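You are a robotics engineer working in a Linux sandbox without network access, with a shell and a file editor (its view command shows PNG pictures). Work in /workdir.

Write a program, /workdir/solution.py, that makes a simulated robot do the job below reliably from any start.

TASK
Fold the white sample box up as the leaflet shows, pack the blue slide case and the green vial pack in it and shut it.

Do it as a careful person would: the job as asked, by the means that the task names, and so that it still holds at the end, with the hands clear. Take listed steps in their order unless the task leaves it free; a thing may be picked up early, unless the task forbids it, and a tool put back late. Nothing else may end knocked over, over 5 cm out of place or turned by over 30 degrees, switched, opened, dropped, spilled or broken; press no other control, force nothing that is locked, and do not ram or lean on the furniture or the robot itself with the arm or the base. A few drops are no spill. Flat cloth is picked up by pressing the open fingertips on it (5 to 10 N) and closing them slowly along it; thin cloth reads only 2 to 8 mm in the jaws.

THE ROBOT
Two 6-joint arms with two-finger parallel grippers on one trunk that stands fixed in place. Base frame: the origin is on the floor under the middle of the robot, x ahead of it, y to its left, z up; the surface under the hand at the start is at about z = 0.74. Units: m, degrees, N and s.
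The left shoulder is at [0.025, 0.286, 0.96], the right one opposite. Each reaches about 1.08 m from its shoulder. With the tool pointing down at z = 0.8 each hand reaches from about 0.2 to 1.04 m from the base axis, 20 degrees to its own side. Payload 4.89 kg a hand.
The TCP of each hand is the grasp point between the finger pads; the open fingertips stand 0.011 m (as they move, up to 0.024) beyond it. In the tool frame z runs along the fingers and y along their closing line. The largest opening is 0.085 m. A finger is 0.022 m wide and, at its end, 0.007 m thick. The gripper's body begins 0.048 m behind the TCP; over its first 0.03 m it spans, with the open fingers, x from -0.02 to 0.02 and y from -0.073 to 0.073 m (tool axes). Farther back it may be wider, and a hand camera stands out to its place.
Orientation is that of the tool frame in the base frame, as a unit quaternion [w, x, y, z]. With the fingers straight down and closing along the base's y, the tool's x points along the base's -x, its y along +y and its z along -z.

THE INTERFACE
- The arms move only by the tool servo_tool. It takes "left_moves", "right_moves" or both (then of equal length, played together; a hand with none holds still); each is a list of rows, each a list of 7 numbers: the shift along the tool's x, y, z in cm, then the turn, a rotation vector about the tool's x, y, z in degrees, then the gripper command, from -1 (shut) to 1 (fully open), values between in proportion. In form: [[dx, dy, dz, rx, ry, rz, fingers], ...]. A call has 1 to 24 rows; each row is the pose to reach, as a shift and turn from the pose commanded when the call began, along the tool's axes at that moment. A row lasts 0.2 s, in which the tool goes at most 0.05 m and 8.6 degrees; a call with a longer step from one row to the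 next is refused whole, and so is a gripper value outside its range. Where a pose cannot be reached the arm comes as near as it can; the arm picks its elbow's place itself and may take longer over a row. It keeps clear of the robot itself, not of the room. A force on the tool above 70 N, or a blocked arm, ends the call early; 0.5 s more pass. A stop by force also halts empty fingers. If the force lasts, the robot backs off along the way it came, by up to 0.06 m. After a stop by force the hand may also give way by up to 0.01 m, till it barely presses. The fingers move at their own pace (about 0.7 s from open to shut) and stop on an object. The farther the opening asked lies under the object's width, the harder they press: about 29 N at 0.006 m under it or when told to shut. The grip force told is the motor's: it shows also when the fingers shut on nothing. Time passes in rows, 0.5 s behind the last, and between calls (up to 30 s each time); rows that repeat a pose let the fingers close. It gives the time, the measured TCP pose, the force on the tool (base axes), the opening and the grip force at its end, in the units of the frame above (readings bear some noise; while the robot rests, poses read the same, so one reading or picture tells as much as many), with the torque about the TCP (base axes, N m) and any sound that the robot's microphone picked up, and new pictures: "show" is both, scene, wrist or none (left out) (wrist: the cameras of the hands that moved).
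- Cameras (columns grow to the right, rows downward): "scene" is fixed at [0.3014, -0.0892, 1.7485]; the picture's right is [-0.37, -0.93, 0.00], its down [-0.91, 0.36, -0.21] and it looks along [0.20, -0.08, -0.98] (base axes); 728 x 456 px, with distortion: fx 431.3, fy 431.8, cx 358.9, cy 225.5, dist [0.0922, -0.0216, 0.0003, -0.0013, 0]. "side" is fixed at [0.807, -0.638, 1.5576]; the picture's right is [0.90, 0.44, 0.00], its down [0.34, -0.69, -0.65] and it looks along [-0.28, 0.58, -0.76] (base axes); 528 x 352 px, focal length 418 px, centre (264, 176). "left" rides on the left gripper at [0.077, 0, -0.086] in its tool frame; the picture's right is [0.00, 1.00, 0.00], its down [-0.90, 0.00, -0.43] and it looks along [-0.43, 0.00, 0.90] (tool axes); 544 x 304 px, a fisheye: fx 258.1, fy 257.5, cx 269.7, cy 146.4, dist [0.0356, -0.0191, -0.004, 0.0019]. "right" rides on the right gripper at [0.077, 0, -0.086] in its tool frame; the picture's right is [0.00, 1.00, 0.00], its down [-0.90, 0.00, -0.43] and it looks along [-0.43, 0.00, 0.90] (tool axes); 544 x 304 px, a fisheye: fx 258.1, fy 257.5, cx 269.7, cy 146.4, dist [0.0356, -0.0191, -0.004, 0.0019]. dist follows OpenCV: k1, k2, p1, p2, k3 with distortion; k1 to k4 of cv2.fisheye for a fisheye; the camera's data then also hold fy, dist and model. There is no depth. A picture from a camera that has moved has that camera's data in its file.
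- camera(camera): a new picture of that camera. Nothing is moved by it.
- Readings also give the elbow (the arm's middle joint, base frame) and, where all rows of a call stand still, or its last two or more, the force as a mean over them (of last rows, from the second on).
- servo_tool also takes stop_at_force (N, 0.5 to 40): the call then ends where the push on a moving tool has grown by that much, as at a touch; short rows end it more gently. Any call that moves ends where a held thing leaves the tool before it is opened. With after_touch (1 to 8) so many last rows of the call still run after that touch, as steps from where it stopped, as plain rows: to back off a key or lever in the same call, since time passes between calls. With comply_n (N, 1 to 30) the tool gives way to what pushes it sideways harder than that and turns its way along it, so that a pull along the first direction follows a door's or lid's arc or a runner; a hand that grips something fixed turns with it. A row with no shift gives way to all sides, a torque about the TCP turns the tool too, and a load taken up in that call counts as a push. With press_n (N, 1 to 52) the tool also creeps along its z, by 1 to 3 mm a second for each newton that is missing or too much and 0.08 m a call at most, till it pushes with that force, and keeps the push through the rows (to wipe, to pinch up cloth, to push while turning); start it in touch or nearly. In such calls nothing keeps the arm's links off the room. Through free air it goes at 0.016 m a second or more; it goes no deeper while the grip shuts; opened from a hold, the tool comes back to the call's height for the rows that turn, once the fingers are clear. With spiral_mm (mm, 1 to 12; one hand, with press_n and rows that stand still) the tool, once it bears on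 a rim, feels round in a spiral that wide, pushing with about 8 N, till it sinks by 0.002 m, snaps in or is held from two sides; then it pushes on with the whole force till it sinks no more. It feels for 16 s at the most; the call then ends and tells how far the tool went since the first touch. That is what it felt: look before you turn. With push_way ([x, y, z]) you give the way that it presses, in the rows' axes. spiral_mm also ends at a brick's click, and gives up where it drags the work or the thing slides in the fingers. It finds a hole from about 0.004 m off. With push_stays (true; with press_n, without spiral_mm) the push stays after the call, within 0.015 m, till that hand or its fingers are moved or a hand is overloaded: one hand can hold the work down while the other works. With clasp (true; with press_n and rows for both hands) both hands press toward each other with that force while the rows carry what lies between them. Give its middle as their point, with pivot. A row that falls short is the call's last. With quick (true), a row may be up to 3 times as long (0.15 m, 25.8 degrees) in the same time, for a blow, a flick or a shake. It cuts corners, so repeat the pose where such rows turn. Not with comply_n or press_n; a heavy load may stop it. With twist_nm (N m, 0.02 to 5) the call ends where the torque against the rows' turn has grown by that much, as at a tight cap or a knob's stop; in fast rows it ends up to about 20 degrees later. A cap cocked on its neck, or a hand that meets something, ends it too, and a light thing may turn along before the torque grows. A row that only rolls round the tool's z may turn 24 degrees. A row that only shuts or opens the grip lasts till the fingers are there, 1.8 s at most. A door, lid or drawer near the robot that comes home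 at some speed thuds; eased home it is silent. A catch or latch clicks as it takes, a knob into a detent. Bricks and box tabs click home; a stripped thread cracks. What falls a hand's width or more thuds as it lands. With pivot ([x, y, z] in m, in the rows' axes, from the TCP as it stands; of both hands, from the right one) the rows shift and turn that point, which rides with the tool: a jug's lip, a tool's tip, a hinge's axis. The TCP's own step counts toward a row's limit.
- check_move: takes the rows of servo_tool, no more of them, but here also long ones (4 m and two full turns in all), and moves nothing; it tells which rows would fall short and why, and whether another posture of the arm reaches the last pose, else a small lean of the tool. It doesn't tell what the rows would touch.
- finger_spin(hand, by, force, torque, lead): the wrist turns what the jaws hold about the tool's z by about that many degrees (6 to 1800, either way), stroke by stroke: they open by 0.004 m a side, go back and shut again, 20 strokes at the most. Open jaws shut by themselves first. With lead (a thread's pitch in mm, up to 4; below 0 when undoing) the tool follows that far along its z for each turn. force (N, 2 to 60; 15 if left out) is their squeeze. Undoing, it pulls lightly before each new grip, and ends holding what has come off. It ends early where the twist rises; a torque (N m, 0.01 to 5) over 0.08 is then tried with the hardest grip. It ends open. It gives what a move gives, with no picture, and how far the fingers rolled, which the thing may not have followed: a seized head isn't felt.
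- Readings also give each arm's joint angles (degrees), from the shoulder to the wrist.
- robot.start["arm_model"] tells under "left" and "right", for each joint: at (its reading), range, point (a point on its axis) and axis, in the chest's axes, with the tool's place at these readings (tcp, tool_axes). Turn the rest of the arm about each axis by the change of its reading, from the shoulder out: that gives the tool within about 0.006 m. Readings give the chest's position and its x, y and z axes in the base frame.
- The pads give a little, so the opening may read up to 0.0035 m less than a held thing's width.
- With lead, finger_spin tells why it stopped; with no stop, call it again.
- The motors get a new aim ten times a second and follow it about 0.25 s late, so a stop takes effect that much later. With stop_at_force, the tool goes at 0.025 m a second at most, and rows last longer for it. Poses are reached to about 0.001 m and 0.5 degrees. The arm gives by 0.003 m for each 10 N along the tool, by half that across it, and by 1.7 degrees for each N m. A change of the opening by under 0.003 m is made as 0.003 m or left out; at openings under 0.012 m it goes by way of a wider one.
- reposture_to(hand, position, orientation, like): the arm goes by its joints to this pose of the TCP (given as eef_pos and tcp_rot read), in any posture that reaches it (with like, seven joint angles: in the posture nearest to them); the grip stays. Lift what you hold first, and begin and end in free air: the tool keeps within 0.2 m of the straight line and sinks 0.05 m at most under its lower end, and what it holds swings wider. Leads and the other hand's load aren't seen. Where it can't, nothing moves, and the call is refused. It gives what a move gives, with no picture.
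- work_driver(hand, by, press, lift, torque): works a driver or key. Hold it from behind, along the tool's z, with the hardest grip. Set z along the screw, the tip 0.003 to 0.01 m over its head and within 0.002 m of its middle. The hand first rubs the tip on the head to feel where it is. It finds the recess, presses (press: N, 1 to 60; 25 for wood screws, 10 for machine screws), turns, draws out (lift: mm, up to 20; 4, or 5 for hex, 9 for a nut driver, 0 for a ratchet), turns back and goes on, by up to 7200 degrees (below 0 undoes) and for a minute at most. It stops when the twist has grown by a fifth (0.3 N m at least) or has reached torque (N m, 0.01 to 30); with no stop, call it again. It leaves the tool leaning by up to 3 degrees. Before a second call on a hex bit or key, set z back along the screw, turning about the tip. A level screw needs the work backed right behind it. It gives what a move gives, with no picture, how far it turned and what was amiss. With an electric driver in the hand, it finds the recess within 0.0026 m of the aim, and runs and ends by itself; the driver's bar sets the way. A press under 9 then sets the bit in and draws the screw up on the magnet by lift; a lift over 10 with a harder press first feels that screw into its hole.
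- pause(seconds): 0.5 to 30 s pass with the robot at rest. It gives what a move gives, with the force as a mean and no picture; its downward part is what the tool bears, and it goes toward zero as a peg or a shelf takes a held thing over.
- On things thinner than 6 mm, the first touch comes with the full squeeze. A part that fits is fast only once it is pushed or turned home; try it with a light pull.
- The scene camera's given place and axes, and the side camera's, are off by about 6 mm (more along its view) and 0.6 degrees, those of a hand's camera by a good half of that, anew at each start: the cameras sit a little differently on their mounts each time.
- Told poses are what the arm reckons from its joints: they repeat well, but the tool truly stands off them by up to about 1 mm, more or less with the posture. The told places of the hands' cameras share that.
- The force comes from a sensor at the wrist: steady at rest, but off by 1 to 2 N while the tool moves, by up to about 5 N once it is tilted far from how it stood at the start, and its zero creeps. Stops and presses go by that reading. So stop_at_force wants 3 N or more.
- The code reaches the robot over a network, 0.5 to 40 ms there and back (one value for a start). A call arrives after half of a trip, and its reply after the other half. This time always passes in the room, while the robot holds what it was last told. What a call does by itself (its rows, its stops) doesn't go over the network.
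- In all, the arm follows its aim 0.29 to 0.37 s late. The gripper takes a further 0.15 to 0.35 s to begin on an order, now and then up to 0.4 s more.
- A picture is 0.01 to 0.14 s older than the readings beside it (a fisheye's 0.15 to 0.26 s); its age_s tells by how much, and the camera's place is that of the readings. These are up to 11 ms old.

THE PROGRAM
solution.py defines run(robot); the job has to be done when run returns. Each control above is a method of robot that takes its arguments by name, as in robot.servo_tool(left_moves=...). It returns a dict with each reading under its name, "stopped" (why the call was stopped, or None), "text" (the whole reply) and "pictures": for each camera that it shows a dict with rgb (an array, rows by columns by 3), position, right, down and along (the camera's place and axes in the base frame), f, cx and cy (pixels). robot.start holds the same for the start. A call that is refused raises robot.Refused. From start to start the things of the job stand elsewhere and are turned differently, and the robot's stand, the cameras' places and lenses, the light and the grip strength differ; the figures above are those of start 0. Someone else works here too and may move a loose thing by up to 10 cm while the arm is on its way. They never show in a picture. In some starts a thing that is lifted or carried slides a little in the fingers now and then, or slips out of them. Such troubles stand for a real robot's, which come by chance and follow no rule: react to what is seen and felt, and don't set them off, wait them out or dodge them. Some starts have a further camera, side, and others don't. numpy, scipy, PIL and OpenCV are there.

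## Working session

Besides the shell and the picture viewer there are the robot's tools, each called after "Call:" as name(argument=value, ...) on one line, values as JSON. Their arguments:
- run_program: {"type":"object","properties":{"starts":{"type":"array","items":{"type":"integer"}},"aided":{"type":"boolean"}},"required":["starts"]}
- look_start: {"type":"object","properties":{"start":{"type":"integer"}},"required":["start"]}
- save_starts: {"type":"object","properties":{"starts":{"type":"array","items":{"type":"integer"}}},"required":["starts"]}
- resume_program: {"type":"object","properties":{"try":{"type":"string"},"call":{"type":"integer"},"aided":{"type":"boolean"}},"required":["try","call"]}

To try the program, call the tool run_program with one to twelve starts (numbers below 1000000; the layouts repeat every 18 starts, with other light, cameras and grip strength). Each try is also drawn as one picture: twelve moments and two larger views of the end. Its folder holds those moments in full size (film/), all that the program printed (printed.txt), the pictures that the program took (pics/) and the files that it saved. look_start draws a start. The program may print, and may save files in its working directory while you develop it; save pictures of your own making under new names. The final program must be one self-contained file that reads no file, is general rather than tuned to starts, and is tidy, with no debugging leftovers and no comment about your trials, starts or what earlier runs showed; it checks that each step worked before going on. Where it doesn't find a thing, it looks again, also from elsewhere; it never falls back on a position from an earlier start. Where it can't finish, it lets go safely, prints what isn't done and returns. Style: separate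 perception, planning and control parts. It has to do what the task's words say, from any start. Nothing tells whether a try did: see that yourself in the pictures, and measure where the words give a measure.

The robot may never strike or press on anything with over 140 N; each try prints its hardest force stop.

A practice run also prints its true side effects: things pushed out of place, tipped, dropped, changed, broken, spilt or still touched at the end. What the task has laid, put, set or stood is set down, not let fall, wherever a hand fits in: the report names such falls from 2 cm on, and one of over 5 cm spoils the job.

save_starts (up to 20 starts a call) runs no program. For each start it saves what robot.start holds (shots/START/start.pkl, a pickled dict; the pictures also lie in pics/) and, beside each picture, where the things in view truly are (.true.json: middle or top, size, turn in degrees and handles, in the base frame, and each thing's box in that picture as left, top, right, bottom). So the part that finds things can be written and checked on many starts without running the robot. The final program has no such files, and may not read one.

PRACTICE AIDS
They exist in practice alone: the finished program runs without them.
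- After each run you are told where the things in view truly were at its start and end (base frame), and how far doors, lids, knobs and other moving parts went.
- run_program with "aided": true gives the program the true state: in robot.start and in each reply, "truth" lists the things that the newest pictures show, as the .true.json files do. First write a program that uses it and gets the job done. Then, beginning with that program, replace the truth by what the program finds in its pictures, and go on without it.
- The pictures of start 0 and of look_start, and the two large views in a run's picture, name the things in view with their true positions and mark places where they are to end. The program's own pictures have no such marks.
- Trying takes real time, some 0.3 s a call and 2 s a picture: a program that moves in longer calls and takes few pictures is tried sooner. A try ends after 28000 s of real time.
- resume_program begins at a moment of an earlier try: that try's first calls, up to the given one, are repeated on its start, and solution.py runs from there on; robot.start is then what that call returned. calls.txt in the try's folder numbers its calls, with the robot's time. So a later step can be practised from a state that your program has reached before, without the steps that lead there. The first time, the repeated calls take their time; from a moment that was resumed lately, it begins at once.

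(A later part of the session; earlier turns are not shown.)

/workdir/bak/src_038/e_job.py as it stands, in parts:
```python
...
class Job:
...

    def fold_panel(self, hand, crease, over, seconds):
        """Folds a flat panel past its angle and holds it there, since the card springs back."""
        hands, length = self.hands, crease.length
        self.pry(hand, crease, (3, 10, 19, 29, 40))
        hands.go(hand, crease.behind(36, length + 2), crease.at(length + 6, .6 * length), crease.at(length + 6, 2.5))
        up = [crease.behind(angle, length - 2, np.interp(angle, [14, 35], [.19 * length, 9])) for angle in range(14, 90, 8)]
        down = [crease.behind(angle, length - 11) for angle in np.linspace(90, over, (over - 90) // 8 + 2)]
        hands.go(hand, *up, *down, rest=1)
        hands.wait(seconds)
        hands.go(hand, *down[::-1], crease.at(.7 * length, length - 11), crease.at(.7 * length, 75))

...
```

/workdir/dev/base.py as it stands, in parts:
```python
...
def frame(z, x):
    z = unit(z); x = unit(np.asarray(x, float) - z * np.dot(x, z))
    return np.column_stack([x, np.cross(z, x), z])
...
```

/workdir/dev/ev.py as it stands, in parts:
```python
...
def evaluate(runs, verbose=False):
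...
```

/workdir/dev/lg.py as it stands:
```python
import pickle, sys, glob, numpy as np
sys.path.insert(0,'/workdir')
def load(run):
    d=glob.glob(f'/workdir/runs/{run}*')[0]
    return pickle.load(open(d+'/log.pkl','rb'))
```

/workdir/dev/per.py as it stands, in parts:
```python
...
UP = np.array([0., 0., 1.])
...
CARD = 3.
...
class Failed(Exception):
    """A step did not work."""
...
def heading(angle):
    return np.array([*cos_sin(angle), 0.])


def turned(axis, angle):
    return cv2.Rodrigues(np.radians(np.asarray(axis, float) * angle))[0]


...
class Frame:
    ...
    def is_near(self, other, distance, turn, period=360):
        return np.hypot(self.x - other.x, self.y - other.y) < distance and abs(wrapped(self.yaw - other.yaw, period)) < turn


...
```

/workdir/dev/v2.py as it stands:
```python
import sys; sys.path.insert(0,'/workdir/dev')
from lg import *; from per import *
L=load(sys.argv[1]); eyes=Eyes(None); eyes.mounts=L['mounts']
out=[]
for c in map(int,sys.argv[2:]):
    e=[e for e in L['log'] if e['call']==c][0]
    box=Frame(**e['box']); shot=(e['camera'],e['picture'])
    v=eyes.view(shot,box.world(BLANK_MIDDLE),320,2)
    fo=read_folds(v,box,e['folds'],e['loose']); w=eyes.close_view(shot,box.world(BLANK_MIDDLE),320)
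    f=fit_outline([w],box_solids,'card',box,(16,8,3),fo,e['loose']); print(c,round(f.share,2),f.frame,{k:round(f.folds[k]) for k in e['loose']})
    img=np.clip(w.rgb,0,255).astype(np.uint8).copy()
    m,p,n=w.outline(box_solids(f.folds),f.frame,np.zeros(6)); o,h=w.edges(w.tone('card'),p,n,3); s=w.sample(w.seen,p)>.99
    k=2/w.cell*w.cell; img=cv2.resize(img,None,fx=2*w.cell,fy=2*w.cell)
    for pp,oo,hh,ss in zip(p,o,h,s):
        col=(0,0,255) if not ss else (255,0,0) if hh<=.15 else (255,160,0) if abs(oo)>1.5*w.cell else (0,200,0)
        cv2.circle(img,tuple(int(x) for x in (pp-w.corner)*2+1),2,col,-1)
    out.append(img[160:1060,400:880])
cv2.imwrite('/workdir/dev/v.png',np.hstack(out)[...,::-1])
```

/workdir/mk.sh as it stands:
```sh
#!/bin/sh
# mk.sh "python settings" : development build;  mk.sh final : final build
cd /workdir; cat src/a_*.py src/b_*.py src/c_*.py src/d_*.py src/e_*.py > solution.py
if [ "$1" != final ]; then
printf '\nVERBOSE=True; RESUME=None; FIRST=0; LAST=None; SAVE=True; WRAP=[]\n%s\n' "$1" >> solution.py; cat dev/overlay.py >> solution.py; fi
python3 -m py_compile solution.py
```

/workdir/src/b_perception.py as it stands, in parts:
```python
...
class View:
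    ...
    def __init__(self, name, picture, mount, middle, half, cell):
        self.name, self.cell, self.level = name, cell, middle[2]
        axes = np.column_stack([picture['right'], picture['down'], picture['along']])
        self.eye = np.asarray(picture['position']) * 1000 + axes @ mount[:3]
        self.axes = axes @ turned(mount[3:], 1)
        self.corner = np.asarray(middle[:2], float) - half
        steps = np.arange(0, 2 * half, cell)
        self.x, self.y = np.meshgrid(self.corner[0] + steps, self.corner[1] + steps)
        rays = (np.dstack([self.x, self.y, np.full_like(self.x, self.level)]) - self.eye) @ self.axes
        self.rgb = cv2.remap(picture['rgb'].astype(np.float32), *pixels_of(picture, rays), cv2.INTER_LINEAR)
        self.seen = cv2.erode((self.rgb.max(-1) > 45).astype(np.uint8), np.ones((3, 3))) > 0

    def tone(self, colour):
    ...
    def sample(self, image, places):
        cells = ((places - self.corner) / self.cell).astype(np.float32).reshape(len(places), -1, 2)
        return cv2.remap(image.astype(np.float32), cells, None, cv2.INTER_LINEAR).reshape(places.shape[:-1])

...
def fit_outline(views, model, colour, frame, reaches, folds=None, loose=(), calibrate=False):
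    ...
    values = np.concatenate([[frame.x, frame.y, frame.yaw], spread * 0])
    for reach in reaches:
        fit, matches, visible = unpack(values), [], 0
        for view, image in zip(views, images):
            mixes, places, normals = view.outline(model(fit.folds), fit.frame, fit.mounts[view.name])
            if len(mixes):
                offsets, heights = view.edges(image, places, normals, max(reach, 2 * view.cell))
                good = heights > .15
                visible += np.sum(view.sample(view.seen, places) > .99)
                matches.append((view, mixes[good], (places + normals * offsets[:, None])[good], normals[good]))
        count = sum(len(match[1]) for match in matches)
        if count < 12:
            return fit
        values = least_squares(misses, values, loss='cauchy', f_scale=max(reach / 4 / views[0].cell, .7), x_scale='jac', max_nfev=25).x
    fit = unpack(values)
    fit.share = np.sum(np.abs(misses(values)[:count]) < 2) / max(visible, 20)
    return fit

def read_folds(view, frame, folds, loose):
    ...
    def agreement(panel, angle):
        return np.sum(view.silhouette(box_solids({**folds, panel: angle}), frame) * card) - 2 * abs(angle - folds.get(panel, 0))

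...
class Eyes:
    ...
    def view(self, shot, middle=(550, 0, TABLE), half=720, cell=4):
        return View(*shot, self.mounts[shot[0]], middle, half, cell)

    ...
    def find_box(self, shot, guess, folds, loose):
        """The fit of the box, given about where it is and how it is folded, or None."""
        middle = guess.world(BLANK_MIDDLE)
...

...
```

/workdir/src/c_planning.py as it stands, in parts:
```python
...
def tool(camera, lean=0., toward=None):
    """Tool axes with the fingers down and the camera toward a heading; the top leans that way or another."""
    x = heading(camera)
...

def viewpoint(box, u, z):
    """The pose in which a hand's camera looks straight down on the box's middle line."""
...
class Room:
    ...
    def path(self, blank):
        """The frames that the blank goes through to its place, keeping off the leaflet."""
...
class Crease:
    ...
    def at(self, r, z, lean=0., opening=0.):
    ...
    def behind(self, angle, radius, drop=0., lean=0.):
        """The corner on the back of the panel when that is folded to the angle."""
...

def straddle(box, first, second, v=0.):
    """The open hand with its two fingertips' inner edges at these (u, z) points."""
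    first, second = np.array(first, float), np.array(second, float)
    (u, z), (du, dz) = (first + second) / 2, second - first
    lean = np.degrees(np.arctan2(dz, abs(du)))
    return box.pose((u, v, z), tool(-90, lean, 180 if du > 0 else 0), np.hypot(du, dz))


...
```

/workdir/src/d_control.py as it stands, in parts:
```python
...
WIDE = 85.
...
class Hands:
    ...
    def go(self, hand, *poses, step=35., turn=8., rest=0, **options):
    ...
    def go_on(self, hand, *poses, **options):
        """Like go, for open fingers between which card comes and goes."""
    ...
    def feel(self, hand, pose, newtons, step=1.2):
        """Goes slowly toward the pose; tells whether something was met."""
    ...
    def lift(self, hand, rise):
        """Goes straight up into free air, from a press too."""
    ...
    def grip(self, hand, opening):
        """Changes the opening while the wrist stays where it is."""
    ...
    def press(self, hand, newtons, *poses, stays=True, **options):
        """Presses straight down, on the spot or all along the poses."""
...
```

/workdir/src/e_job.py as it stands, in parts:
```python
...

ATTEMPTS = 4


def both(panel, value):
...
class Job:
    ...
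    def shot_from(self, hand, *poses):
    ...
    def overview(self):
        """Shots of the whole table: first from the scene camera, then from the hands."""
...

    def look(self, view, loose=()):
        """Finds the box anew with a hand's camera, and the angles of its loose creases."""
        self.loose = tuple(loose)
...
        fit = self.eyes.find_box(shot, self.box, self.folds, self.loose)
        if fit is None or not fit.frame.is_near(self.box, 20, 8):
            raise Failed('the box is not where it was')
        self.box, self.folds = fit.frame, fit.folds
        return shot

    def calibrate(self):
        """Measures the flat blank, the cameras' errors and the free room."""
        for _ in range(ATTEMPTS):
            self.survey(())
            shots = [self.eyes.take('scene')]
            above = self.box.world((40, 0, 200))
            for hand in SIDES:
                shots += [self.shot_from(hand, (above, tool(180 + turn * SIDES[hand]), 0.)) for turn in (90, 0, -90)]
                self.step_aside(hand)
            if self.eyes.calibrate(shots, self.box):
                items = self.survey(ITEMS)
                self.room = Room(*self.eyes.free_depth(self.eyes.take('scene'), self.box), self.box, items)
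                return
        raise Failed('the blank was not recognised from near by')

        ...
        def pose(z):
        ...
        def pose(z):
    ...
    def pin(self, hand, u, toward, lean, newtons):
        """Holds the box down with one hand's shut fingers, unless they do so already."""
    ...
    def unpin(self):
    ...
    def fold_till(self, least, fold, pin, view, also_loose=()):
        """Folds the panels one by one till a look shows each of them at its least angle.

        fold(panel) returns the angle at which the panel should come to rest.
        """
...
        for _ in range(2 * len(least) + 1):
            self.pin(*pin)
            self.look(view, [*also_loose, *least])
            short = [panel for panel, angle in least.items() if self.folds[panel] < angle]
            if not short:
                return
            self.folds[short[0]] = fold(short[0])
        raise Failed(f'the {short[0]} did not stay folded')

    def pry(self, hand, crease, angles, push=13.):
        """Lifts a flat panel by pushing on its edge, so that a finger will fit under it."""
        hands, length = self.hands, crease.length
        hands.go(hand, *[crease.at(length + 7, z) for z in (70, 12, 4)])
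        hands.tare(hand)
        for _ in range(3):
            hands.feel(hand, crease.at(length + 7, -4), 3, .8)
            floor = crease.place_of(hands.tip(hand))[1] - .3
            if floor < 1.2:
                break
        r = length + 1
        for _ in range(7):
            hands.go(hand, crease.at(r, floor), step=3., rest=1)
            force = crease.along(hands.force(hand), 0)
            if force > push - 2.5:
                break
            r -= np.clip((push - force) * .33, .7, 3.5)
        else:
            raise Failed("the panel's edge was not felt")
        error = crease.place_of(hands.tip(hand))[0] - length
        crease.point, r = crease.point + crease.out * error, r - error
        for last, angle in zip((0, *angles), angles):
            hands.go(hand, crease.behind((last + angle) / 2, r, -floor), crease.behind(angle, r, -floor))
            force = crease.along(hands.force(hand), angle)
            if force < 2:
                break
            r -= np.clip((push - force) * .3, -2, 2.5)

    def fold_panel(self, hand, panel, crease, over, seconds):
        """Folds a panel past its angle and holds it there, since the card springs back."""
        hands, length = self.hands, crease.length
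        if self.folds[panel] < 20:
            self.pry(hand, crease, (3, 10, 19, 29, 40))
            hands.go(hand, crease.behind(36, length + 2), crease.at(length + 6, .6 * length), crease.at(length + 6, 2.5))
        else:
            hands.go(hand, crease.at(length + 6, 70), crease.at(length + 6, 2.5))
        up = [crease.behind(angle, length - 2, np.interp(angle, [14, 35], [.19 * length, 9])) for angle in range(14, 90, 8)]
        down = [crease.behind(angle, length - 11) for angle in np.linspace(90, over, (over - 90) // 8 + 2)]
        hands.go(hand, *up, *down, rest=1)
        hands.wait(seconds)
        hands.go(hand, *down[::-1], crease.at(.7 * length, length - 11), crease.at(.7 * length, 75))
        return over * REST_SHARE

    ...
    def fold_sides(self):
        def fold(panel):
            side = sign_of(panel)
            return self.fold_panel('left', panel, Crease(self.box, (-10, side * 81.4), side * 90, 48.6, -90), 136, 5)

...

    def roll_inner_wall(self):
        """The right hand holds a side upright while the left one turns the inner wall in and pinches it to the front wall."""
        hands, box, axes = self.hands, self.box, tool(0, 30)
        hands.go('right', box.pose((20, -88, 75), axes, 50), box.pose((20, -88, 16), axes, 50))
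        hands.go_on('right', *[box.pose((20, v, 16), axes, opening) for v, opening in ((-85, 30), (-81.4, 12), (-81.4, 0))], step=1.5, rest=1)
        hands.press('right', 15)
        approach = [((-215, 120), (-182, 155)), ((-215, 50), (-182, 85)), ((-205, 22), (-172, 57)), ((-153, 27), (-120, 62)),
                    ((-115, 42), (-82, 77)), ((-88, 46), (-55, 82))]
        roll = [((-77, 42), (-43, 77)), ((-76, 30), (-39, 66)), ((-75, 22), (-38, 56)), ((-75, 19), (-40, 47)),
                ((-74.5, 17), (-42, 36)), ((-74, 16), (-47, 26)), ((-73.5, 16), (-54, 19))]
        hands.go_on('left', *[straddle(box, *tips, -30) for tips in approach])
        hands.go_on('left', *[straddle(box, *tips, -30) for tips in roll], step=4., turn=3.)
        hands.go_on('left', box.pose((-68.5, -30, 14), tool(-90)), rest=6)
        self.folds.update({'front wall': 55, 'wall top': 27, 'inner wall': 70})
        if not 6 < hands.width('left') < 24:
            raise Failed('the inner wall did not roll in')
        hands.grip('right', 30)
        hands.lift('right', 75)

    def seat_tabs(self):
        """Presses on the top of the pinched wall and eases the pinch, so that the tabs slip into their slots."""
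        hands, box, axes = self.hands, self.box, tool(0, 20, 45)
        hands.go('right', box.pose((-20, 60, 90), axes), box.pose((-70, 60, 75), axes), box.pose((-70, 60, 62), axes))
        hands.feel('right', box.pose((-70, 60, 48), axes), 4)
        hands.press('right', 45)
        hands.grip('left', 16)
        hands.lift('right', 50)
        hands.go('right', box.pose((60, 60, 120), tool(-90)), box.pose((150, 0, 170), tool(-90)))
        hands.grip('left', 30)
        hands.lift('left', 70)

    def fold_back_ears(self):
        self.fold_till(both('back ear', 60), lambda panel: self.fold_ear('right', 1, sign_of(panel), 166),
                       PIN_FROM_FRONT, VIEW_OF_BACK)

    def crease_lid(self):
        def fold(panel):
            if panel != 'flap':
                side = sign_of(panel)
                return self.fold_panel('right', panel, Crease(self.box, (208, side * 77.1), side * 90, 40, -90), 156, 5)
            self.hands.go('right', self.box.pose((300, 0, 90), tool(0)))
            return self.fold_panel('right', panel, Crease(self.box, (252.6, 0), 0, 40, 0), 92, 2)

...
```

```bash
cd /workdir && ls -l --time-style=full-iso runs/043_start1 runs/043_start5 runs/042_start0 runs/041_start0 runs/040_start0 | awk '{print $7, $9, $1}' | cut -c1-8,19-; for d in runs/043_start1 runs/043_start5; do ls -l --time-style=full-iso $d/pics | awk '{print $7}' | cut -c1-8 | sort | sed -n '2p;$p'; done; grep -E "^  |==" runs/043_start5/trace.txt | cut -c1-150 | tail -22; grep -A42 "== 4" runs/043_start1/trace.txt | sed -E "s/ (Lfe|Rfe)=-?[0-9]+//g" | cut -c1-150 | tail -26
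```

```text
  runs/0
  total
00:00:00 calls.txt -rw-r--r--
12:40:02 film drwxr-xr-x
00:00:00 film.png -rw-r--r--
12:39:09 log.pkl -rw-r--r--
12:38:36 pics drwxr-xr-x
12:39:09 printed.txt -rw-r--r--
12:28:25 solution.py -rw-r--r--
12:39:09 trace.txt -rw-r--r--
  
  runs/0
  total
00:00:00 calls.txt -rw-r--r--
12:56:33 film drwxr-xr-x
00:00:00 film.png -rw-r--r--
12:55:42 log.pkl -rw-r--r--
12:53:52 pics drwxr-xr-x
12:55:42 printed.txt -rw-r--r--
12:42:10 solution.py -rw-r--r--
12:55:42 trace.txt -rw-r--r--
  
  runs/0
  total
00:00:00 calls.txt -rw-r--r--
13:14:08 film drwxr-xr-x
00:00:00 film.png -rw-r--r--
13:13:14 log.pkl -rw-r--r--
13:13:13 pics drwxr-xr-x
13:13:14 printed.txt -rw-r--r--
12:57:57 solution.py -rw-r--r--
13:13:14 trace.txt -rw-r--r--
  
  runs/0
  total
00:00:00 calls.txt -rw-r--r--
13:45:23 film drwxr-xr-x
00:00:00 film.png -rw-r--r--
13:44:37 log.pkl -rw-r--r--
13:44:31 pics drwxr-xr-x
13:44:37 printed.txt -rw-r--r--
13:20:17 solution.py -rw-r--r--
13:44:37 trace.txt -rw-r--r--
  
  runs/0
  total
00:00:00 calls.txt -rw-r--r--
13:36:31 film drwxr-xr-x
00:00:00 film.png -rw-r--r--
13:35:41 log.pkl -rw-r--r--
13:35:40 pics drwxr-xr-x
13:35:41 printed.txt -rw-r--r--
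13:20:18 solution.py -rw-r--r--
13:35:41 trace.txt -rw-r--r--
00:00:00
00:00:00
00:00:00
00:00:00
  box left share 0.82 err [-1.2, 0.9],-0.2 at 545,9,-91 Ls 78/76.0 Rs 78/75.1 fw 40/38.6
== 4 roll the inner wall in and click its tabs home
  box left share 0.74 err [-1.8, 0.7],-0.2 at 543,9,-90 fw 40/38.2 Ls 78/76.0 Rs 78/75.1
  box left share 0.94 err [-1.6, 0.5],-0.1 at 545,11,-91 fw 91/89.5 Ls 91/89.9 Rs 92/
== 5 fold the back ears in
  box right share 0.66 err [-0.6, -0.7],0.0 at 544,10,-90 Lbe -1/-0.7 Rbe 0/-0.1
  box right share 0.70 err [-0.7, -0.3],-0.2 at 544,10,-91 Lbe 95/94.4 Rbe 0/-0.1
  box right share 0.65 err [-0.6, -0.2],-0.1 at 545,10,-91 Lbe 95/94.4 Rbe 95/95.3
== 6 crease the lid's wings and flap
  box right None
  !! the box is not where it was
  box scene share 0.85  at 548,16,-91 Lw 1/ Rw -0/0.4 flap 3/-0.0
  blue scene at 457,324,0,141 true [454.0, 320.0, 0.0] 144.0 tilt 0
  green scene at 665,-410,0,123 true [664.0, -410.0, 0.0] 123.0 tilt 0
  box right share 0.56 err [-0.7, -1.0],-0.0 at 545,13,-90 Lw 6/0.4 Rw -1/0.4 flap 5/0.0
  box right None
  !! the box is not where it was
  box scene share 0.86  at 550,19,-91 Lw 91/ Rw 0/0.5 flap 5/0.0
  blue scene at 457,324,0,141 true [454.0, 320.0, 0.0] 144.0 tilt 0
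  green scene at 665,-410,0,123 true [664.0, -410.0, 0.0] 123.0 tilt 0
  box right None
  !! the box is not where it was
c141 255s l [-54.9, -29.5, 41.0] F[-0.3, -0.6, 7.3] w50 Ls=82 Rs=90 fw=90 wt=64 iw=16
c142 257s l [-56.2, -29.6, 35.1] F[-0.4, 0.0, 6.9] w46 Ls=88 Rs=90 fw=86 wt=81 iw=16
c143 258s l [-57.3, -29.5, 34.5] F[-1.6, -1.1, 3.4] w39 Ls=92 Rs=90 fw=86 wt=91 iw=14 STOP stopped in row 3 (left hand): the held thing left the tool;
c144 260s l [-57.7, -29.6, 32.3] F[-0.5, -2.5, 17.9] w39 Ls=92 Rs=90 fw=86 wt=89 iw=20
c145 262s l [-59.2, -29.5, 23.2] F[0.0, 0.8, 2.0] w29 Ls=89 Rs=90 fw=88 wt=90 iw=51 STOP stopped in row 4 (left hand): the held thing left the tool; 
c146 262s l [-59.7, -29.3, 22.2] F[1.6, 0.2, 5.6] w28 Ls=89 Rs=90 fw=88 wt=90 iw=54
c147 264s l [-63.2, -29.6, 19.9] F[3.4, 0.2, 8.1] w20 Ls=90 Rs=90 fw=89 wt=96 iw=63
c148 266s l [-63.4, -29.5, 20.6] F[12.6, -2.2, 16.2] w20 Ls=90 Rs=90 fw=89 wt=96 iw=63
c149 268s r [20.7, -81.4, 10.0] F[1.2, 1.5, 1.1] w30 Ls=90 Rs=90 fw=89 wt=96 iw=63
c150 269s r [21.2, -82.1, 85.7] F[1.3, 0.2, 0.9] w30 Ls=90 Rs=90 fw=89 wt=96 iw=63
c151 272s r [-70.8, 60.3, 61.6] F[0.1, 3.7, 2.3] w0 Ls=90 Rs=90 fw=89 wt=96 iw=64
c152 274s r [-70.6, 60.3, 51.5] F[2.0, -0.0, 2.9] w0 Ls=90 Rs=90 fw=89 wt=92 iw=69 STOP stopped in row 12 (right hand): the force on the tool change
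c153 276s r [-71.0, 60.8, 50.2] F[7.4, -11.3, 45.0] w0 Ls=90 Rs=90 fw=89 wt=92 iw=69
c154 278s l [-66.6, -28.8, 20.6] F[-0.4, 2.5, -1.7] w19 Ls=90 Rs=90 fw=89 wt=92 iw=69
c155 279s r [-71.7, 60.8, 80.1] F[0.4, 0.4, 1.5] w0 Ls=90 Rs=90 fw=89 wt=92 iw=69
c156 282s r [149.6, -0.4, 170.7] F[-0.1, 0.0, 0.1] w0 Ls=90 Rs=90 fw=89 wt=92 iw=69
c157 284s l [-66.5, -28.7, 21.2] F[1.2, -0.2, 2.8] w30 Ls=89 Rs=89 fw=88 wt=87 iw=60
c158 285s l [-67.9, -29.1, 90.7] F[-0.0, -0.5, -0.2] w31 Ls=88 Rs=88 fw=87 wt=80 iw=55 bw=2 lid=2
c159 288s l [-69.6, 35.5, 170.1] F[0.5, -0.1, -0.5] w16 Ls=89 Rs=89 fw=89 wt=86 iw=78
  box left None
  !! the box is not where it was
c161 291s l [-69.6, 35.6, 170.4] F[0.8, -0.7, 0.0] w28 Ls=78 Rs=77 fw=50 wt=56 iw=43 HEARD: thud
c162 292s l [-69.6, 35.5, 171.6] F[0.6, -0.7, 0.2] w28 Ls=78 Rs=77 fw=50 wt=56 iw=43
c163 292s l [-69.5, 35.8, 181.4] F[0.9, -0.2, 0.3] w28 Ls=78 Rs=77 fw=50 wt=56 iw=43
c164 293s r [149.9, -0.4, 171.7] F[0.1, -0.2, -0.4] w0 Ls=78 Rs=77 fw=50 wt=56 iw=43
c165 294s r [149.8, -0.4, 182.1] F[0.5, -0.7, 0.1] w0 Ls=78 Rs=77 fw=50 wt=56 iw=43
```

```bash
cd /workdir && grep -A90 "== 4" runs/043_start1/trace.txt | sed -E "s/ (Lfe|Rfe)=-?[0-9]+//g; s/STOP stopped in row [0-9]+ \([a-z ]+\): /STOP /" | cut -c1-130 | sed -n '10,19p;56,76p'; echo; grep -A30 "== 4" runs/043_start5/trace.txt | sed -E "s/ (Lfe|Rfe)=-?[0-9]+//g; s/STOP stopped in row [0-9]+ \([a-z ]+\): /STOP /" | cut -c1-130 | sed -n '14,30p'; echo; grep -A24 "== 4" runs/042_start0/trace.txt | sed -E "s/ (Lfe|Rfe)=-?[0-9]+//g; s/STOP stopped in row [0-9]+ \([a-z ]+\): /STOP /" | cut -c1-130 | sed -n '13,22p';  grep -A22 "== 3" runs/043_start1/trace.txt | sed -E "s/ (Lfe|Rfe|Ls|Rs)=-?[0-9]+//g; s/STOP stopped in row [0-9]+ \([a-z ]+\): /STOP /" | cut -c1-130 | tail -15
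```

```text
c133 246s l [-197.3, -30.3, 137.6] F[-1.6, 0.0, 2.3] w48 Ls=75 Rs=90 fw=40 wt=12 iw=5
c134 247s l [-197.7, -30.1, 67.6] F[-2.0, -0.3, 2.8] w48 Ls=75 Rs=90 fw=40 wt=12 iw=5
c135 248s l [-187.5, -30.7, 39.6] F[-1.5, -0.2, 3.8] w48 Ls=75 Rs=90 fw=40 wt=12 iw=5
c136 249s l [-136.2, -30.8, 44.1] F[-2.0, -0.1, 2.0] w48 Ls=75 Rs=90 fw=52 wt=13 iw=6
c137 250s l [-97.9, -30.4, 59.5] F[-2.4, -0.1, 2.7] w48 Ls=75 Rs=90 fw=79 wt=14 iw=6
c138 251s l [-71.1, -30.1, 63.6] F[-4.1, -0.4, 3.0] w48 Ls=75 Rs=90 fw=91 wt=22 iw=10
c139 252s l [-60.1, -29.9, 60.2] F[-5.0, -2.0, 5.0] w49 Ls=75 Rs=90 fw=91 wt=32 iw=15
c140 253s l [-57.0, -29.7, 49.3] F[-4.8, -1.6, 6.1] w52 Ls=77 Rs=90 fw=91 wt=48 iw=16
c141 255s l [-54.9, -29.5, 41.0] F[-0.3, -0.6, 7.3] w50 Ls=82 Rs=90 fw=90 wt=64 iw=16
c142 257s l [-56.2, -29.6, 35.1] F[-0.4, 0.0, 6.9] w46 Ls=88 Rs=90 fw=86 wt=81 iw=16
c176 317s l [-198.5, -30.6, 137.4] F[-1.1, -0.2, 2.3] w48 Ls=78 Rs=90 fw=50 wt=56 iw=43
c177 318s l [-198.5, -30.1, 67.4] F[-1.7, -0.4, 3.4] w48 Ls=78 Rs=90 fw=50 wt=56 iw=43
c178 318s l [-188.0, -30.0, 39.2] F[-1.7, -0.5, 3.4] w48 Ls=78 Rs=90 fw=50 wt=56 iw=43
c179 320s l [-136.1, -29.9, 44.2] F[-2.1, -1.0, 2.7] w48 Ls=78 Rs=90 fw=50 wt=56 iw=43
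c180 320s l [-98.3, -29.5, 59.8] F[-1.8, -0.8, 2.5] w48 Ls=78 Rs=90 fw=50 wt=56 iw=43
c181 321s l [-72.0, -29.6, 65.2] F[-4.1, -1.3, 5.3] w49 Ls=78 Rs=90 fw=73 wt=56 iw=40
c182 323s l [-60.5, -29.5, 61.0] F[-3.8, -1.2, 5.3] w50 Ls=80 Rs=90 fw=88 wt=49 iw=39
c183 325s l [-59.3, -29.7, 49.4] F[-9.2, 0.9, 5.0] w54 Ls=80 Rs=90 fw=91 wt=48 iw=38
c184 327s l [-59.0, -29.2, 40.2] F[-8.2, 0.8, 6.1] w54 Ls=81 Rs=90 fw=91 wt=48 iw=40
c185 328s l [-60.2, -29.0, 37.5] F[-11.8, -2.1, 11.4] w50 Ls=87 Rs=90 fw=92 wt=50 iw=49
c186 329s l [-61.5, -28.7, 38.1] F[-12.7, -4.1, 26.9] w49 Ls=87 Rs=90 fw=91 wt=46 iw=56
c187 331s l [-62.7, -28.8, 38.5] F[-11.8, -6.9, 41.7] w47 Ls=90 Rs=90 fw=92 wt=48 iw=57
c188 334s l [-60.4, -28.1, 42.4] F[-4.6, -3.8, 4.8] w26 Ls=84 Rs=91 fw=91 wt=37 iw=79 STOP the held thing left the tool; 
c189 336s l [-63.5, -29.1, 18.1] F[-3.0, 0.1, 5.2] w21 Ls=89 Rs=90 fw=90 wt=85 iw=75
c190 339s l [-65.2, -29.0, 18.2] F[3.2, -1.5, 12.1] w19 Ls=89 Rs=90 fw=89 wt=88 iw=76
c191 340s r [20.4, -81.6, 10.4] F[0.9, 1.1, 1.1] w30 Ls=89 Rs=89 fw=89 wt=87 iw=76
c192 342s r [20.3, -82.0, 85.3] F[1.0, 0.8, 0.8] w30 Ls=89 Rs=89 fw=89 wt=86 iw=78
c193 344s r [-69.4, 61.0, 61.4] F[0.7, 0.7, 1.1] w0 Ls=88 Rs=88 fw=89 wt=79 iw=90
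c194 347s r [-69.5, 60.9, 54.0] F[1.4, 1.3, 3.0] w0 Ls=88 Rs=88 fw=89 wt=71 iw=103 STOP the force on the tool change
c195 349s r [-70.0, 61.2, 52.2] F[6.2, -9.4, 43.1] w0 Ls=89 Rs=89 fw=90 wt=79 iw=102
c196 352s l [-67.4, -28.3, 18.0] F[-0.3, -0.5, -0.1] w16 Ls=90 Rs=90 fw=90 wt=96 iw=85 bw=-2 HEARD: click, click

c163 300s l [-98.0, -30.4, 59.7] F[-1.7, 0.6, -1.7] w48 Ls=76 Rs=90 fw=78 wt=10 iw=12
c164 301s l [-72.1, -30.3, 64.9] F[-2.6, 1.5, -1.0] w48 Ls=76 Rs=90 fw=90 wt=14 iw=16
c165 302s l [-60.2, -30.3, 61.2] F[-3.7, 0.9, 1.5] w48 Ls=76 Rs=90 fw=91 wt=22 iw=24
c166 303s l [-57.6, -30.1, 49.7] F[-3.6, 0.3, 2.7] w52 Ls=78 Rs=90 fw=91 wt=27 iw=38
c167 304s l [-55.8, -30.1, 41.8] F[0.7, 0.1, 5.0] w52 Ls=79 Rs=90 fw=91 wt=32 iw=48
c168 306s l [-55.7, -30.0, 36.1] F[1.6, 1.0, 6.0] w46 Ls=81 Rs=90 fw=90 wt=27 iw=73
c169 307s l [-57.6, -30.0, 30.1] F[0.6, 1.7, 6.1] w38 Ls=83 Rs=90 fw=90 wt=29 iw=93
c170 309s l [-57.8, -29.7, 27.5] F[1.8, 1.4, 0.9] w30 Ls=84 Rs=90 fw=89 wt=32 iw=104 STOP the held thing left the tool; 
c171 310s l [-59.2, -29.3, 24.1] F[2.5, 0.3, 8.0] w29 Ls=85 Rs=90 fw=89 wt=33 iw=110
c172 313s l [-63.3, -30.1, 17.2] F[2.5, 1.0, 1.4] w20 Ls=87 Rs=90 fw=90 wt=39 iw=122 STOP the held thing left the tool; 
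c173 314s l [-63.4, -30.3, 17.2] F[3.3, 1.5, -0.3] w20 Ls=87 Rs=90 fw=90 wt=39 iw=122
c174 316s l [-67.8, -30.3, 15.5] F[4.1, -0.9, 3.7] w9 Ls=88 Rs=90 fw=91 wt=58 iw=122
c175 318s r [20.4, -81.8, 10.7] F[-0.1, 0.5, 0.2] w30 Ls=88 Rs=90 fw=91 wt=58 iw=121
c176 319s r [20.4, -81.7, 85.7] F[-0.5, 0.2, -0.3] w30 Ls=88 Rs=90 fw=91 wt=58 iw=121
c177 322s r [-70.3, 60.5, 61.6] F[-0.4, 1.7, 1.5] w0 Ls=88 Rs=90 fw=91 wt=59 iw=121
c178 324s r [-69.9, 60.8, 55.7] F[-0.8, 0.2, 1.6] w0 Ls=88 Rs=90 fw=90 wt=59 iw=121 STOP the force on the tool changed
c179 326s r [-70.8, 61.1, 54.5] F[2.1, -11.4, 43.6] w0 Ls=88 Rs=90 fw=90 wt=60 iw=120

c12 282s l [-98.4, -29.8, 59.5] F[0.8, -1.8, 1.8] w48 Ls=75 Rs=91 fw=80 wt=7 iw=14
c13 283s l [-71.5, -30.4, 64.6] F[-0.3, -1.7, 1.2] w48 Ls=75 Rs=91 fw=90 wt=12 iw=21
c14 285s l [-60.9, -29.5, 60.6] F[-1.1, -2.9, 4.2] w49 Ls=76 Rs=91 fw=91 wt=19 iw=30
c15 286s l [-58.2, -29.5, 49.7] F[-0.1, -2.1, 5.7] w52 Ls=78 Rs=91 fw=91 wt=34 iw=30
c16 287s l [-55.7, -29.6, 41.5] F[2.4, -1.9, 8.0] w50 Ls=80 Rs=91 fw=91 wt=39 iw=44
c17 288s l [-56.7, -29.5, 36.8] F[4.6, -0.7, 11.1] w47 Ls=81 Rs=91 fw=89 wt=36 iw=62
c18 289s l [-58.2, -29.6, 28.5] F[3.2, -1.4, 7.7] w37 Ls=84 Rs=91 fw=90 wt=38 iw=87
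c19 292s l [-59.5, -29.7, 22.8] F[1.9, -0.5, 1.8] w30 Ls=85 Rs=91 fw=89 wt=35 iw=106 STOP the held thing left the tool; 
c20 293s l [-59.9, -29.6, 22.2] F[2.7, -1.6, 4.2] w29 Ls=85 Rs=91 fw=89 wt=35 iw=107
c21 296s l [-63.5, -29.9, 18.5] F[2.0, 0.5, 1.0] w20 Ls=87 Rs=91 fw=90 wt=41 iw=119 STOP the held thing left the tool; 
c109 208s l [-184.2, 0.3, 0.0] F[-8.8, -0.7, 2.7] w0
c110 209s l [-184.2, 0.2, 0.0] F[-12.9, -0.9, 2.8] w0
c111 210s l [-184.2, 0.4, 1.5] F[-12.3, -0.4, -0.7] w0
c112 211s l [-183.3, 0.2, 7.8] F[-12.1, 2.1, 0.1] w0 fw=2 wt=2 iw=2
c113 212s l [-182.2, 0.3, 15.4] F[-13.0, 1.1, 1.2] w0 fw=3 wt=6 iw=6
c114 213s l [-179.6, 0.4, 22.5] F[-13.5, 0.2, 2.7] w0 fw=2 wt=11 iw=11
c115 214s l [-175.9, 0.1, 29.1] F[-12.2, 0.2, 3.2] w0 fw=2 wt=17 iw=15
c116 215s l [-170.5, 0.1, 35.9] F[-9.6, -0.3, 3.8] w0 wt=28 iw=17
c118 218s l [-174.0, 0.2, 35.1] F[-2.6, 0.1, 0.2] w0 fw=4 wt=21 iw=11
c119 220s l [-194.9, 0.2, 6.5] F[-1.2, -0.2, 1.5] w0 wt=11 iw=4
c120 225s l [-83.2, 0.0, 84.5] F[-2.1, -0.3, 1.3] w0 fw=78 wt=20 iw=10
c122 229s l [-192.5, -0.0, 129.8] F[0.3, -0.3, -0.7] w0 fw=40 wt=12 iw=5
c123 232s l [-69.5, 34.9, 169.7] F[0.4, 0.1, 0.0] w0 fw=40 wt=12 iw=5
  box left share 0.77 err [1.3, -0.2],-0.3 at 544,11,-90 Ls 75/74.6 Rs 76/74.4 fw 38/40.4
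== 4 roll the inner wall in and click its tabs home
```

```bash
cd /workdir && python3 - <<'E'
import sys; sys.path.insert(0,'/workdir/dev')
from lg import *
print([(e['call'],e['camera'],e['step']) for e in load('043_start5')['log']][-9:])
E
python3 dev/v2.py 043_start5 192 211 240
```

```text
[(192, 'right', 5), (198, 'right', 5), (204, 'right', 5), (211, 'right', 6), (218, 'scene', 6), (224, 'right', 6), (240, 'right', 6), (247, 'scene', 6), (253, 'right', 6)]
192 0.66 Frame(x=np.float64(543.6568780704383), y=np.float64(10.176747397176065), yaw=np.float64(-90.40128900587153), z=740.0) {'left back ear': -1, 'right back ear': 0}
211 0.46 Frame(x=np.float64(543.717216589491), y=np.float64(9.411715088958584), yaw=np.float64(-90.41413311792374), z=740.0) {'left wing': 43, 'right wing': 3, 'flap': 5}
240 0.45 Frame(x=np.float64(545.568942062615), y=np.float64(12.62851253329948), yaw=np.float64(-90.59580056645254), z=740.0) {'left wing': 91, 'right wing': 42, 'flap': 5}
```

View /workdir/dev/v.png

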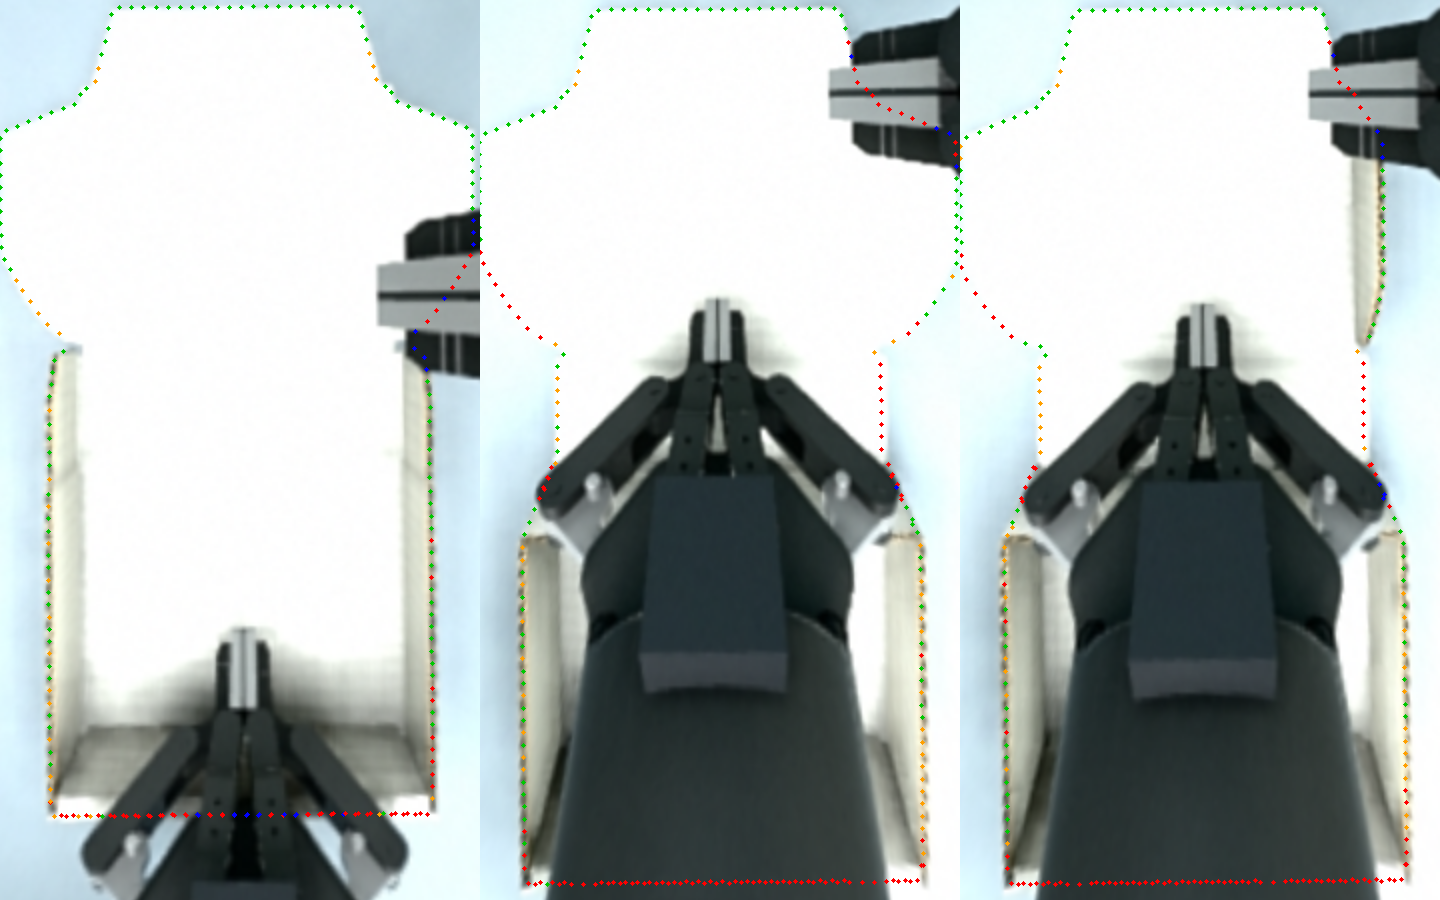

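```bash
cd /workdir && python3 - <<'E'
import sys; sys.path.insert(0,'/workdir/dev')
from lg import *; from per import *
for run in ('043_start5','043_start1','042','040'):
    L=load(run); s=''
    for e in L['log']:
        if e['camera']=='scene': continue
        im=e['picture']['rgb'].astype(float); g=im.mean(-1); h,w=g.shape
        blue=(im[...,2]-im[...,0]>10)&(g>60)
        s+=f" {e['camera'][0]}{e['step']}:{g.mean():.0f}/{g[h//4:-h//4,w//4:-w//4].mean():.0f}/{np.median(g[blue]):.0f}"
    print(run,s)
L=load('043_start5'); ims=[e['picture']['rgb'] for e in L['log'] if e['call'] in (79,186,192,211)]
cv2.imwrite('dev/v.png',np.vstack([np.hstack(ims[:2]),np.hstack(ims[2:])])[...,::-1])
E
```

```text
043_start5  l0:183/225/201 l0:180/216/189 l0:173/219/193 r0:191/235/236 r0:215/241/245 r0:198/238/246 l0:159/159/180 l0:158/157/192 r0:150/139/163 r0:167/146/194 l1:163/199/185 l1:168/199/194 l1:168/203/197 l2:166/199/193 l2:148/177/173 l2:168/201/197 l3:159/189/186 l3:163/189/194 l4:157/191/189 l4:164/181/180 r5:190/227/228 r5:185/223/220 r5:193/228/233 r6:188/215/237 r6:174/204/215 r6:187/215/238 r6:180/206/226
043_start1  l0:145/186/162 l0:175/215/188 l0:158/207/177 r0:148/194/163 r0:168/208/181 r0:157/203/179 r0:146/151/179 r0:131/124/174 l1:147/180/166 l1:140/165/160 l1:145/176/171 l2:135/163/158 l2:143/171/167 l2:140/168/165 l3:152/182/179 l3:154/177/184 l4:141/172/172 l4:147/159/168 l4:157/176/169 l4:147/164/162 r5:156/199/170 r5:145/184/157 r5:149/188/163 r6:145/178/163 r6:135/163/155 r6:132/159/151 r6:133/162/154 r6:134/159/156 r7:148/183/164 r7:141/171/158 l8:159/175/181 l8:148/151/172 l8:127/128/155 l8:152/166/171 r8:126/141/165 r8:129/107/130 l8:163/172/187 l9:155/163/177 l9:170/190/192
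042  l4:140/165/163 l4:141/159/165 r5:128/149/139 r5:131/149/142 r5:124/141/135 r6:119/150/133 r6:112/136/128 r6:115/133/133 r6:116/133/133 r6:120/140/141 r7:119/138/133 r7:122/140/136
040  l0:154/195/161 l0:149/188/150 l0:136/189/145 r0:132/179/138 r0:139/176/141 r0:141/185/152 l0:144/133/138 l0:130/120/147 r0:108/102/121 r0:94/80/115 l1:146/181/159 l1:143/170/159 l1:141/176/163 l1:137/171/159
```

View /workdir/dev/v.png

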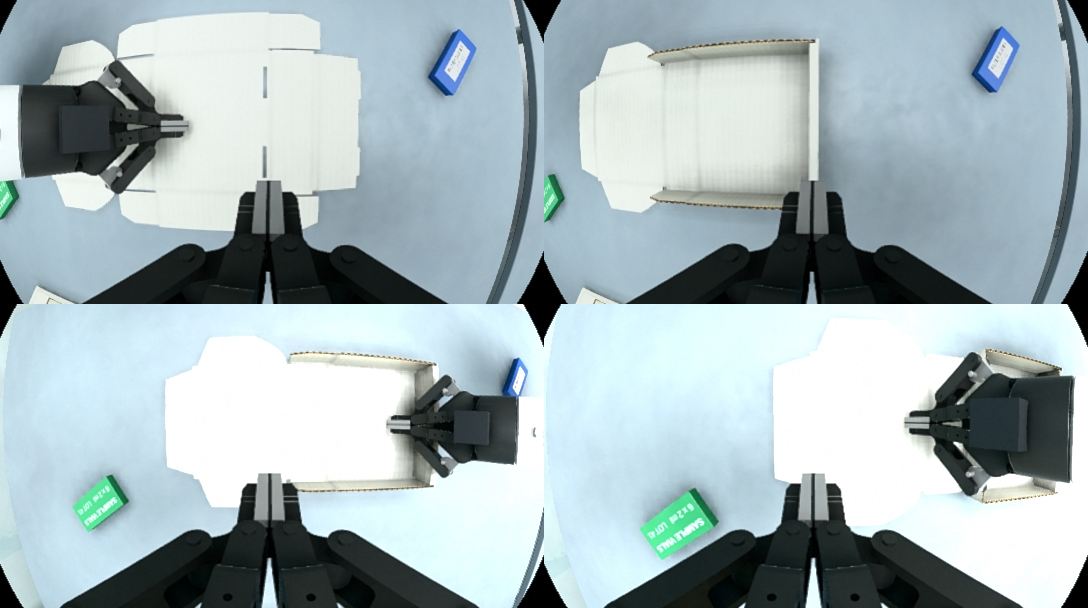

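```bash
cd /workdir && python3 - <<'E'
p='src/b_perception.py'; s=open(p).read()
s=s.replace("        self.seen = cv2.erode((self.rgb.max(-1) > 45).astype(np.uint8), np.ones((3, 3))) > 0\n",
"""        gripper_level = .35 * np.median(picture['rgb'].max(-1))
        self.seen = cv2.erode((self.rgb.max(-1) > gripper_level).astype(np.uint8), np.ones((3, 3))) > 0
        self.glare = self.rgb.min(-1) > 242
""")
s=s.replace("                visible += np.sum(view.sample(view.seen, places) > .99)\n",
"                visible += np.sum(good | (view.sample(view.seen & ~view.glare, places + normals * 4) > .99))\n")
s=s.replace("- 2 * abs(angle - folds.get(panel, 0))","- 5 * abs(angle - folds.get(panel, 0))")
open(p,'w').write(s)
E
cat src/a_*.py src/b_*.py > dev/per.py; python3 - <<'E'
import sys; sys.path.insert(0,'/workdir/dev')
from ev import *
r=evaluate(['043_start5'],True); r=evaluate(['043_start1']); print(np.round(r[:,0],2), np.round(np.abs(r[:,1:]).max(0),1))
E
```

```text
043_start5 79 1 [ 0.98 -1.5   1.19 -0.25 -1.68]
043_start5 95 1 [ 0.92 -1.23  0.93 -0.2   1.74]
043_start5 112 1 [ 0.91 -1.15  1.   -0.23  2.59]
043_start5 115 2 [ 0.91 -1.25  0.95 -0.23  2.59]
043_start5 121 2 [ 0.91 -1.18  0.89 -0.27  2.76]
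043_start5 127 2 [ 0.89 -1.22  1.17 -0.24  3.61]
043_start5 130 3 [ 0.89 -1.62  1.05 -0.25  2.97]
043_start5 150 3 [ 0.89 -1.22  0.89 -0.19  2.48]
043_start5 153 4 [ 0.86 -2.    0.69 -0.19  2.55]
043_start5 186 4 [ 0.92 -1.65  0.58 -0.13  1.24]
043_start5 192 5 [ 0.81 -0.61 -0.79  0.03  0.35]
043_start5 198 5 [ 0.78 -0.68 -0.22 -0.18  0.4 ]
043_start5 204 5 [ 0.75 -0.6  -0.25 -0.11 -0.5 ]
043_start5 211 6 [ 0.67  0.68 -2.16  0.25 11.6 ]
043_start5 224 6 [ 0.69 -0.64 -0.97  0.01  5.69]
043_start5 240 6 [ 0.62  0.11 -2.03  0.08 -4.45]
043_start5 253 6 [ 0.67  0.32 -1.42  0.05  6.02]
[0.88 0.82 0.8  0.82 0.77 0.83 0.86 0.82 0.88 0.25 0.89 0.85 0.84 0.79
 0.82 0.81 0.78 0.78 0.78 0.78 0.75 0.77 0.81 0.   0.86 0.82 0.   0.46
 0.83 0.81 0.86] [12.2 34.6  3.8 43.2]
```

```bash
cd /workdir && python3 - <<'E'
p='src/e_job.py'; s=open(p).read()
a=s.index("    def look(self, view"); b=s.index("    def calibrate(self):")
s=s[:a]+'''    def look(self, view, loose=()):
        """Finds the box anew, and the angles of its loose creases: with a hand's camera, or else from above."""
        self.loose = tuple(loose)
        shot = self.shot_from(view[0], viewpoint(self.box, *view[1:]))
        fit = self.eyes.find_box(shot, self.box, self.folds, self.loose)
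        if fit is None:
            self.unpin()
            shot = next(self.overview())
            fit = self.eyes.find_box(shot, self.box, self.folds, self.loose)
        if fit is None or not fit.frame.is_near(self.box, 20, 8):
            raise Failed('the box is not where it was')
        self.box, self.folds = fit.frame, fit.folds
        return shot

'''+s[b:]
s=s.replace('''        self.hands.go(view[0], viewpoint(self.box, *view[1:]))
        for _ in range(2 * len(least) + 1):
            self.pin(*pin)
            self.look(view, [*also_loose, *least])
            short = [panel for panel, angle in least.items() if self.folds[panel] < angle]
            if not short:
                return
''','''        for _ in range(2 * len(least) + 1):
            self.look(view, [*also_loose, *least])
            short = [panel for panel, angle in least.items() if self.folds[panel] < angle]
            if not short:
                return
            self.pin(*pin)
''')
s=s.replace('''        else:
            raise Failed("the panel's edge was not felt")
''','''        else:
            return
''')
s=s.replace('"""Lifts a flat panel by pushing on its edge, so that a finger will fit under it."""','"""Lifts a panel by pushing on its edge, if that lies on the table, so that a finger will fit under it."""')
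a=s.index("        if self.folds[panel] < 20:"); b=s.index("        up = [crease.behind(angle, length - 2")
s=s[:a]+'''        self.pry(hand, crease, (3, 10, 19, 29, 40))
        hands.go(hand, crease.behind(36, length + 2), crease.at(length + 6, .6 * length), crease.at(length + 6, 2.5))
'''+s[b:]
s=s.replace("def fold_panel(self, hand, panel, crease, over, seconds)","def fold_panel(self, hand, crease, over, seconds)").replace("self.fold_panel('left', panel, ","self.fold_panel('left', ").replace("self.fold_panel('right', panel, ","self.fold_panel('right', ")
a=s.index("    def roll_inner_wall(self):"); b=s.index("    def fold_back_ears(self):")
s=s[:a]+'''    def roll_inner_wall(self):
        """The left hand turns the inner wall in and pinches it to the front wall.

        The right hand holds a side leaning out, so that its ear props the wall's top and the tabs clear the floor.
        """
        hands, box = self.hands, self.box
        hands.go('right', on_right_side(box, SIDE_HELD, 75, 50), on_right_side(box, SIDE_HELD, 15, 50))
        hands.grip('right', 0)
        hands.press('right', 15)
        approach = [((-215, 120), (-182, 155)), ((-215, 50), (-182, 85)), ((-205, 22), (-172, 57)), ((-153, 27), (-120, 62)),
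                    ((-115, 42), (-82, 77)), ((-88, 46), (-55, 82))]
        roll = [((-77, 42), (-43, 77)), ((-76, 30), (-39, 66)), ((-75, 22), (-38, 56)), ((-75, 19), (-40, 47)),
                ((-74.5, 17), (-42, 36)), ((-74, 16), (-47, 26)), ((-73.5, 16), (-54, 19))]
        hands.go_on('left', *[straddle(box, *tips, -30) for tips in approach])
        hands.go_on('left', *[straddle(box, *tips, -30) for tips in roll], step=4., turn=3.)
        hands.go_on('left', box.pose((-68.5, -30, 14), tool(-90)), rest=6)
        self.folds.update({'front wall': 50, 'wall top': 40, 'inner wall': 60})
        hands.grip('right', 30)
        hands.lift('right', 75)

    def seat_tabs(self):
        """Presses on the top of the pinched wall and eases the pinch, so that the tabs slip into their slots."""
        hands, box, axes = self.hands, self.box, tool(0, 20, 45)
        hands.go('right', box.pose((-20, 60, 90), axes), box.pose((-70, 60, 75), axes), box.pose((-70, 60, 62), axes))
        hands.feel('right', box.pose((-70, 60, 48), axes), 4)
        hands.press('right', 45)
        hands.grip('left', 16)
        hands.lift('right', 50)
        hands.go('right', box.pose((60, 60, 120), tool(-90)), box.pose((150, 0, 170), tool(-90)))
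        hands.grip('left', 30 if hands.clicks >= 2 else WIDE)
        hands.lift('left', 100)

'''+s[b:]
s=s.replace("ATTEMPTS = 4\n","ATTEMPTS = 4\nSIDE_HELD = 81\n")
open(p,'w').write(s)
p='src/c_planning.py'; s=open(p).read()
s=s.replace('''def straddle(box''','''def on_right_side(box, angle, radius, opening):
    """The fingers astride the right side when that is folded to the angle."""
    tilt = turned(heading(0), 90 - angle)
    return box.pose((20, -81.4, CARD / 2) + tilt @ UP * radius, tilt @ tool(0, 30), opening)


def straddle(box''')
open(p,'w').write(s)
E
./mk.sh "ATTEMPTS=1; FIRST=4; LAST=5; RESUME='043_start1'"
```

```text
(no output)
```

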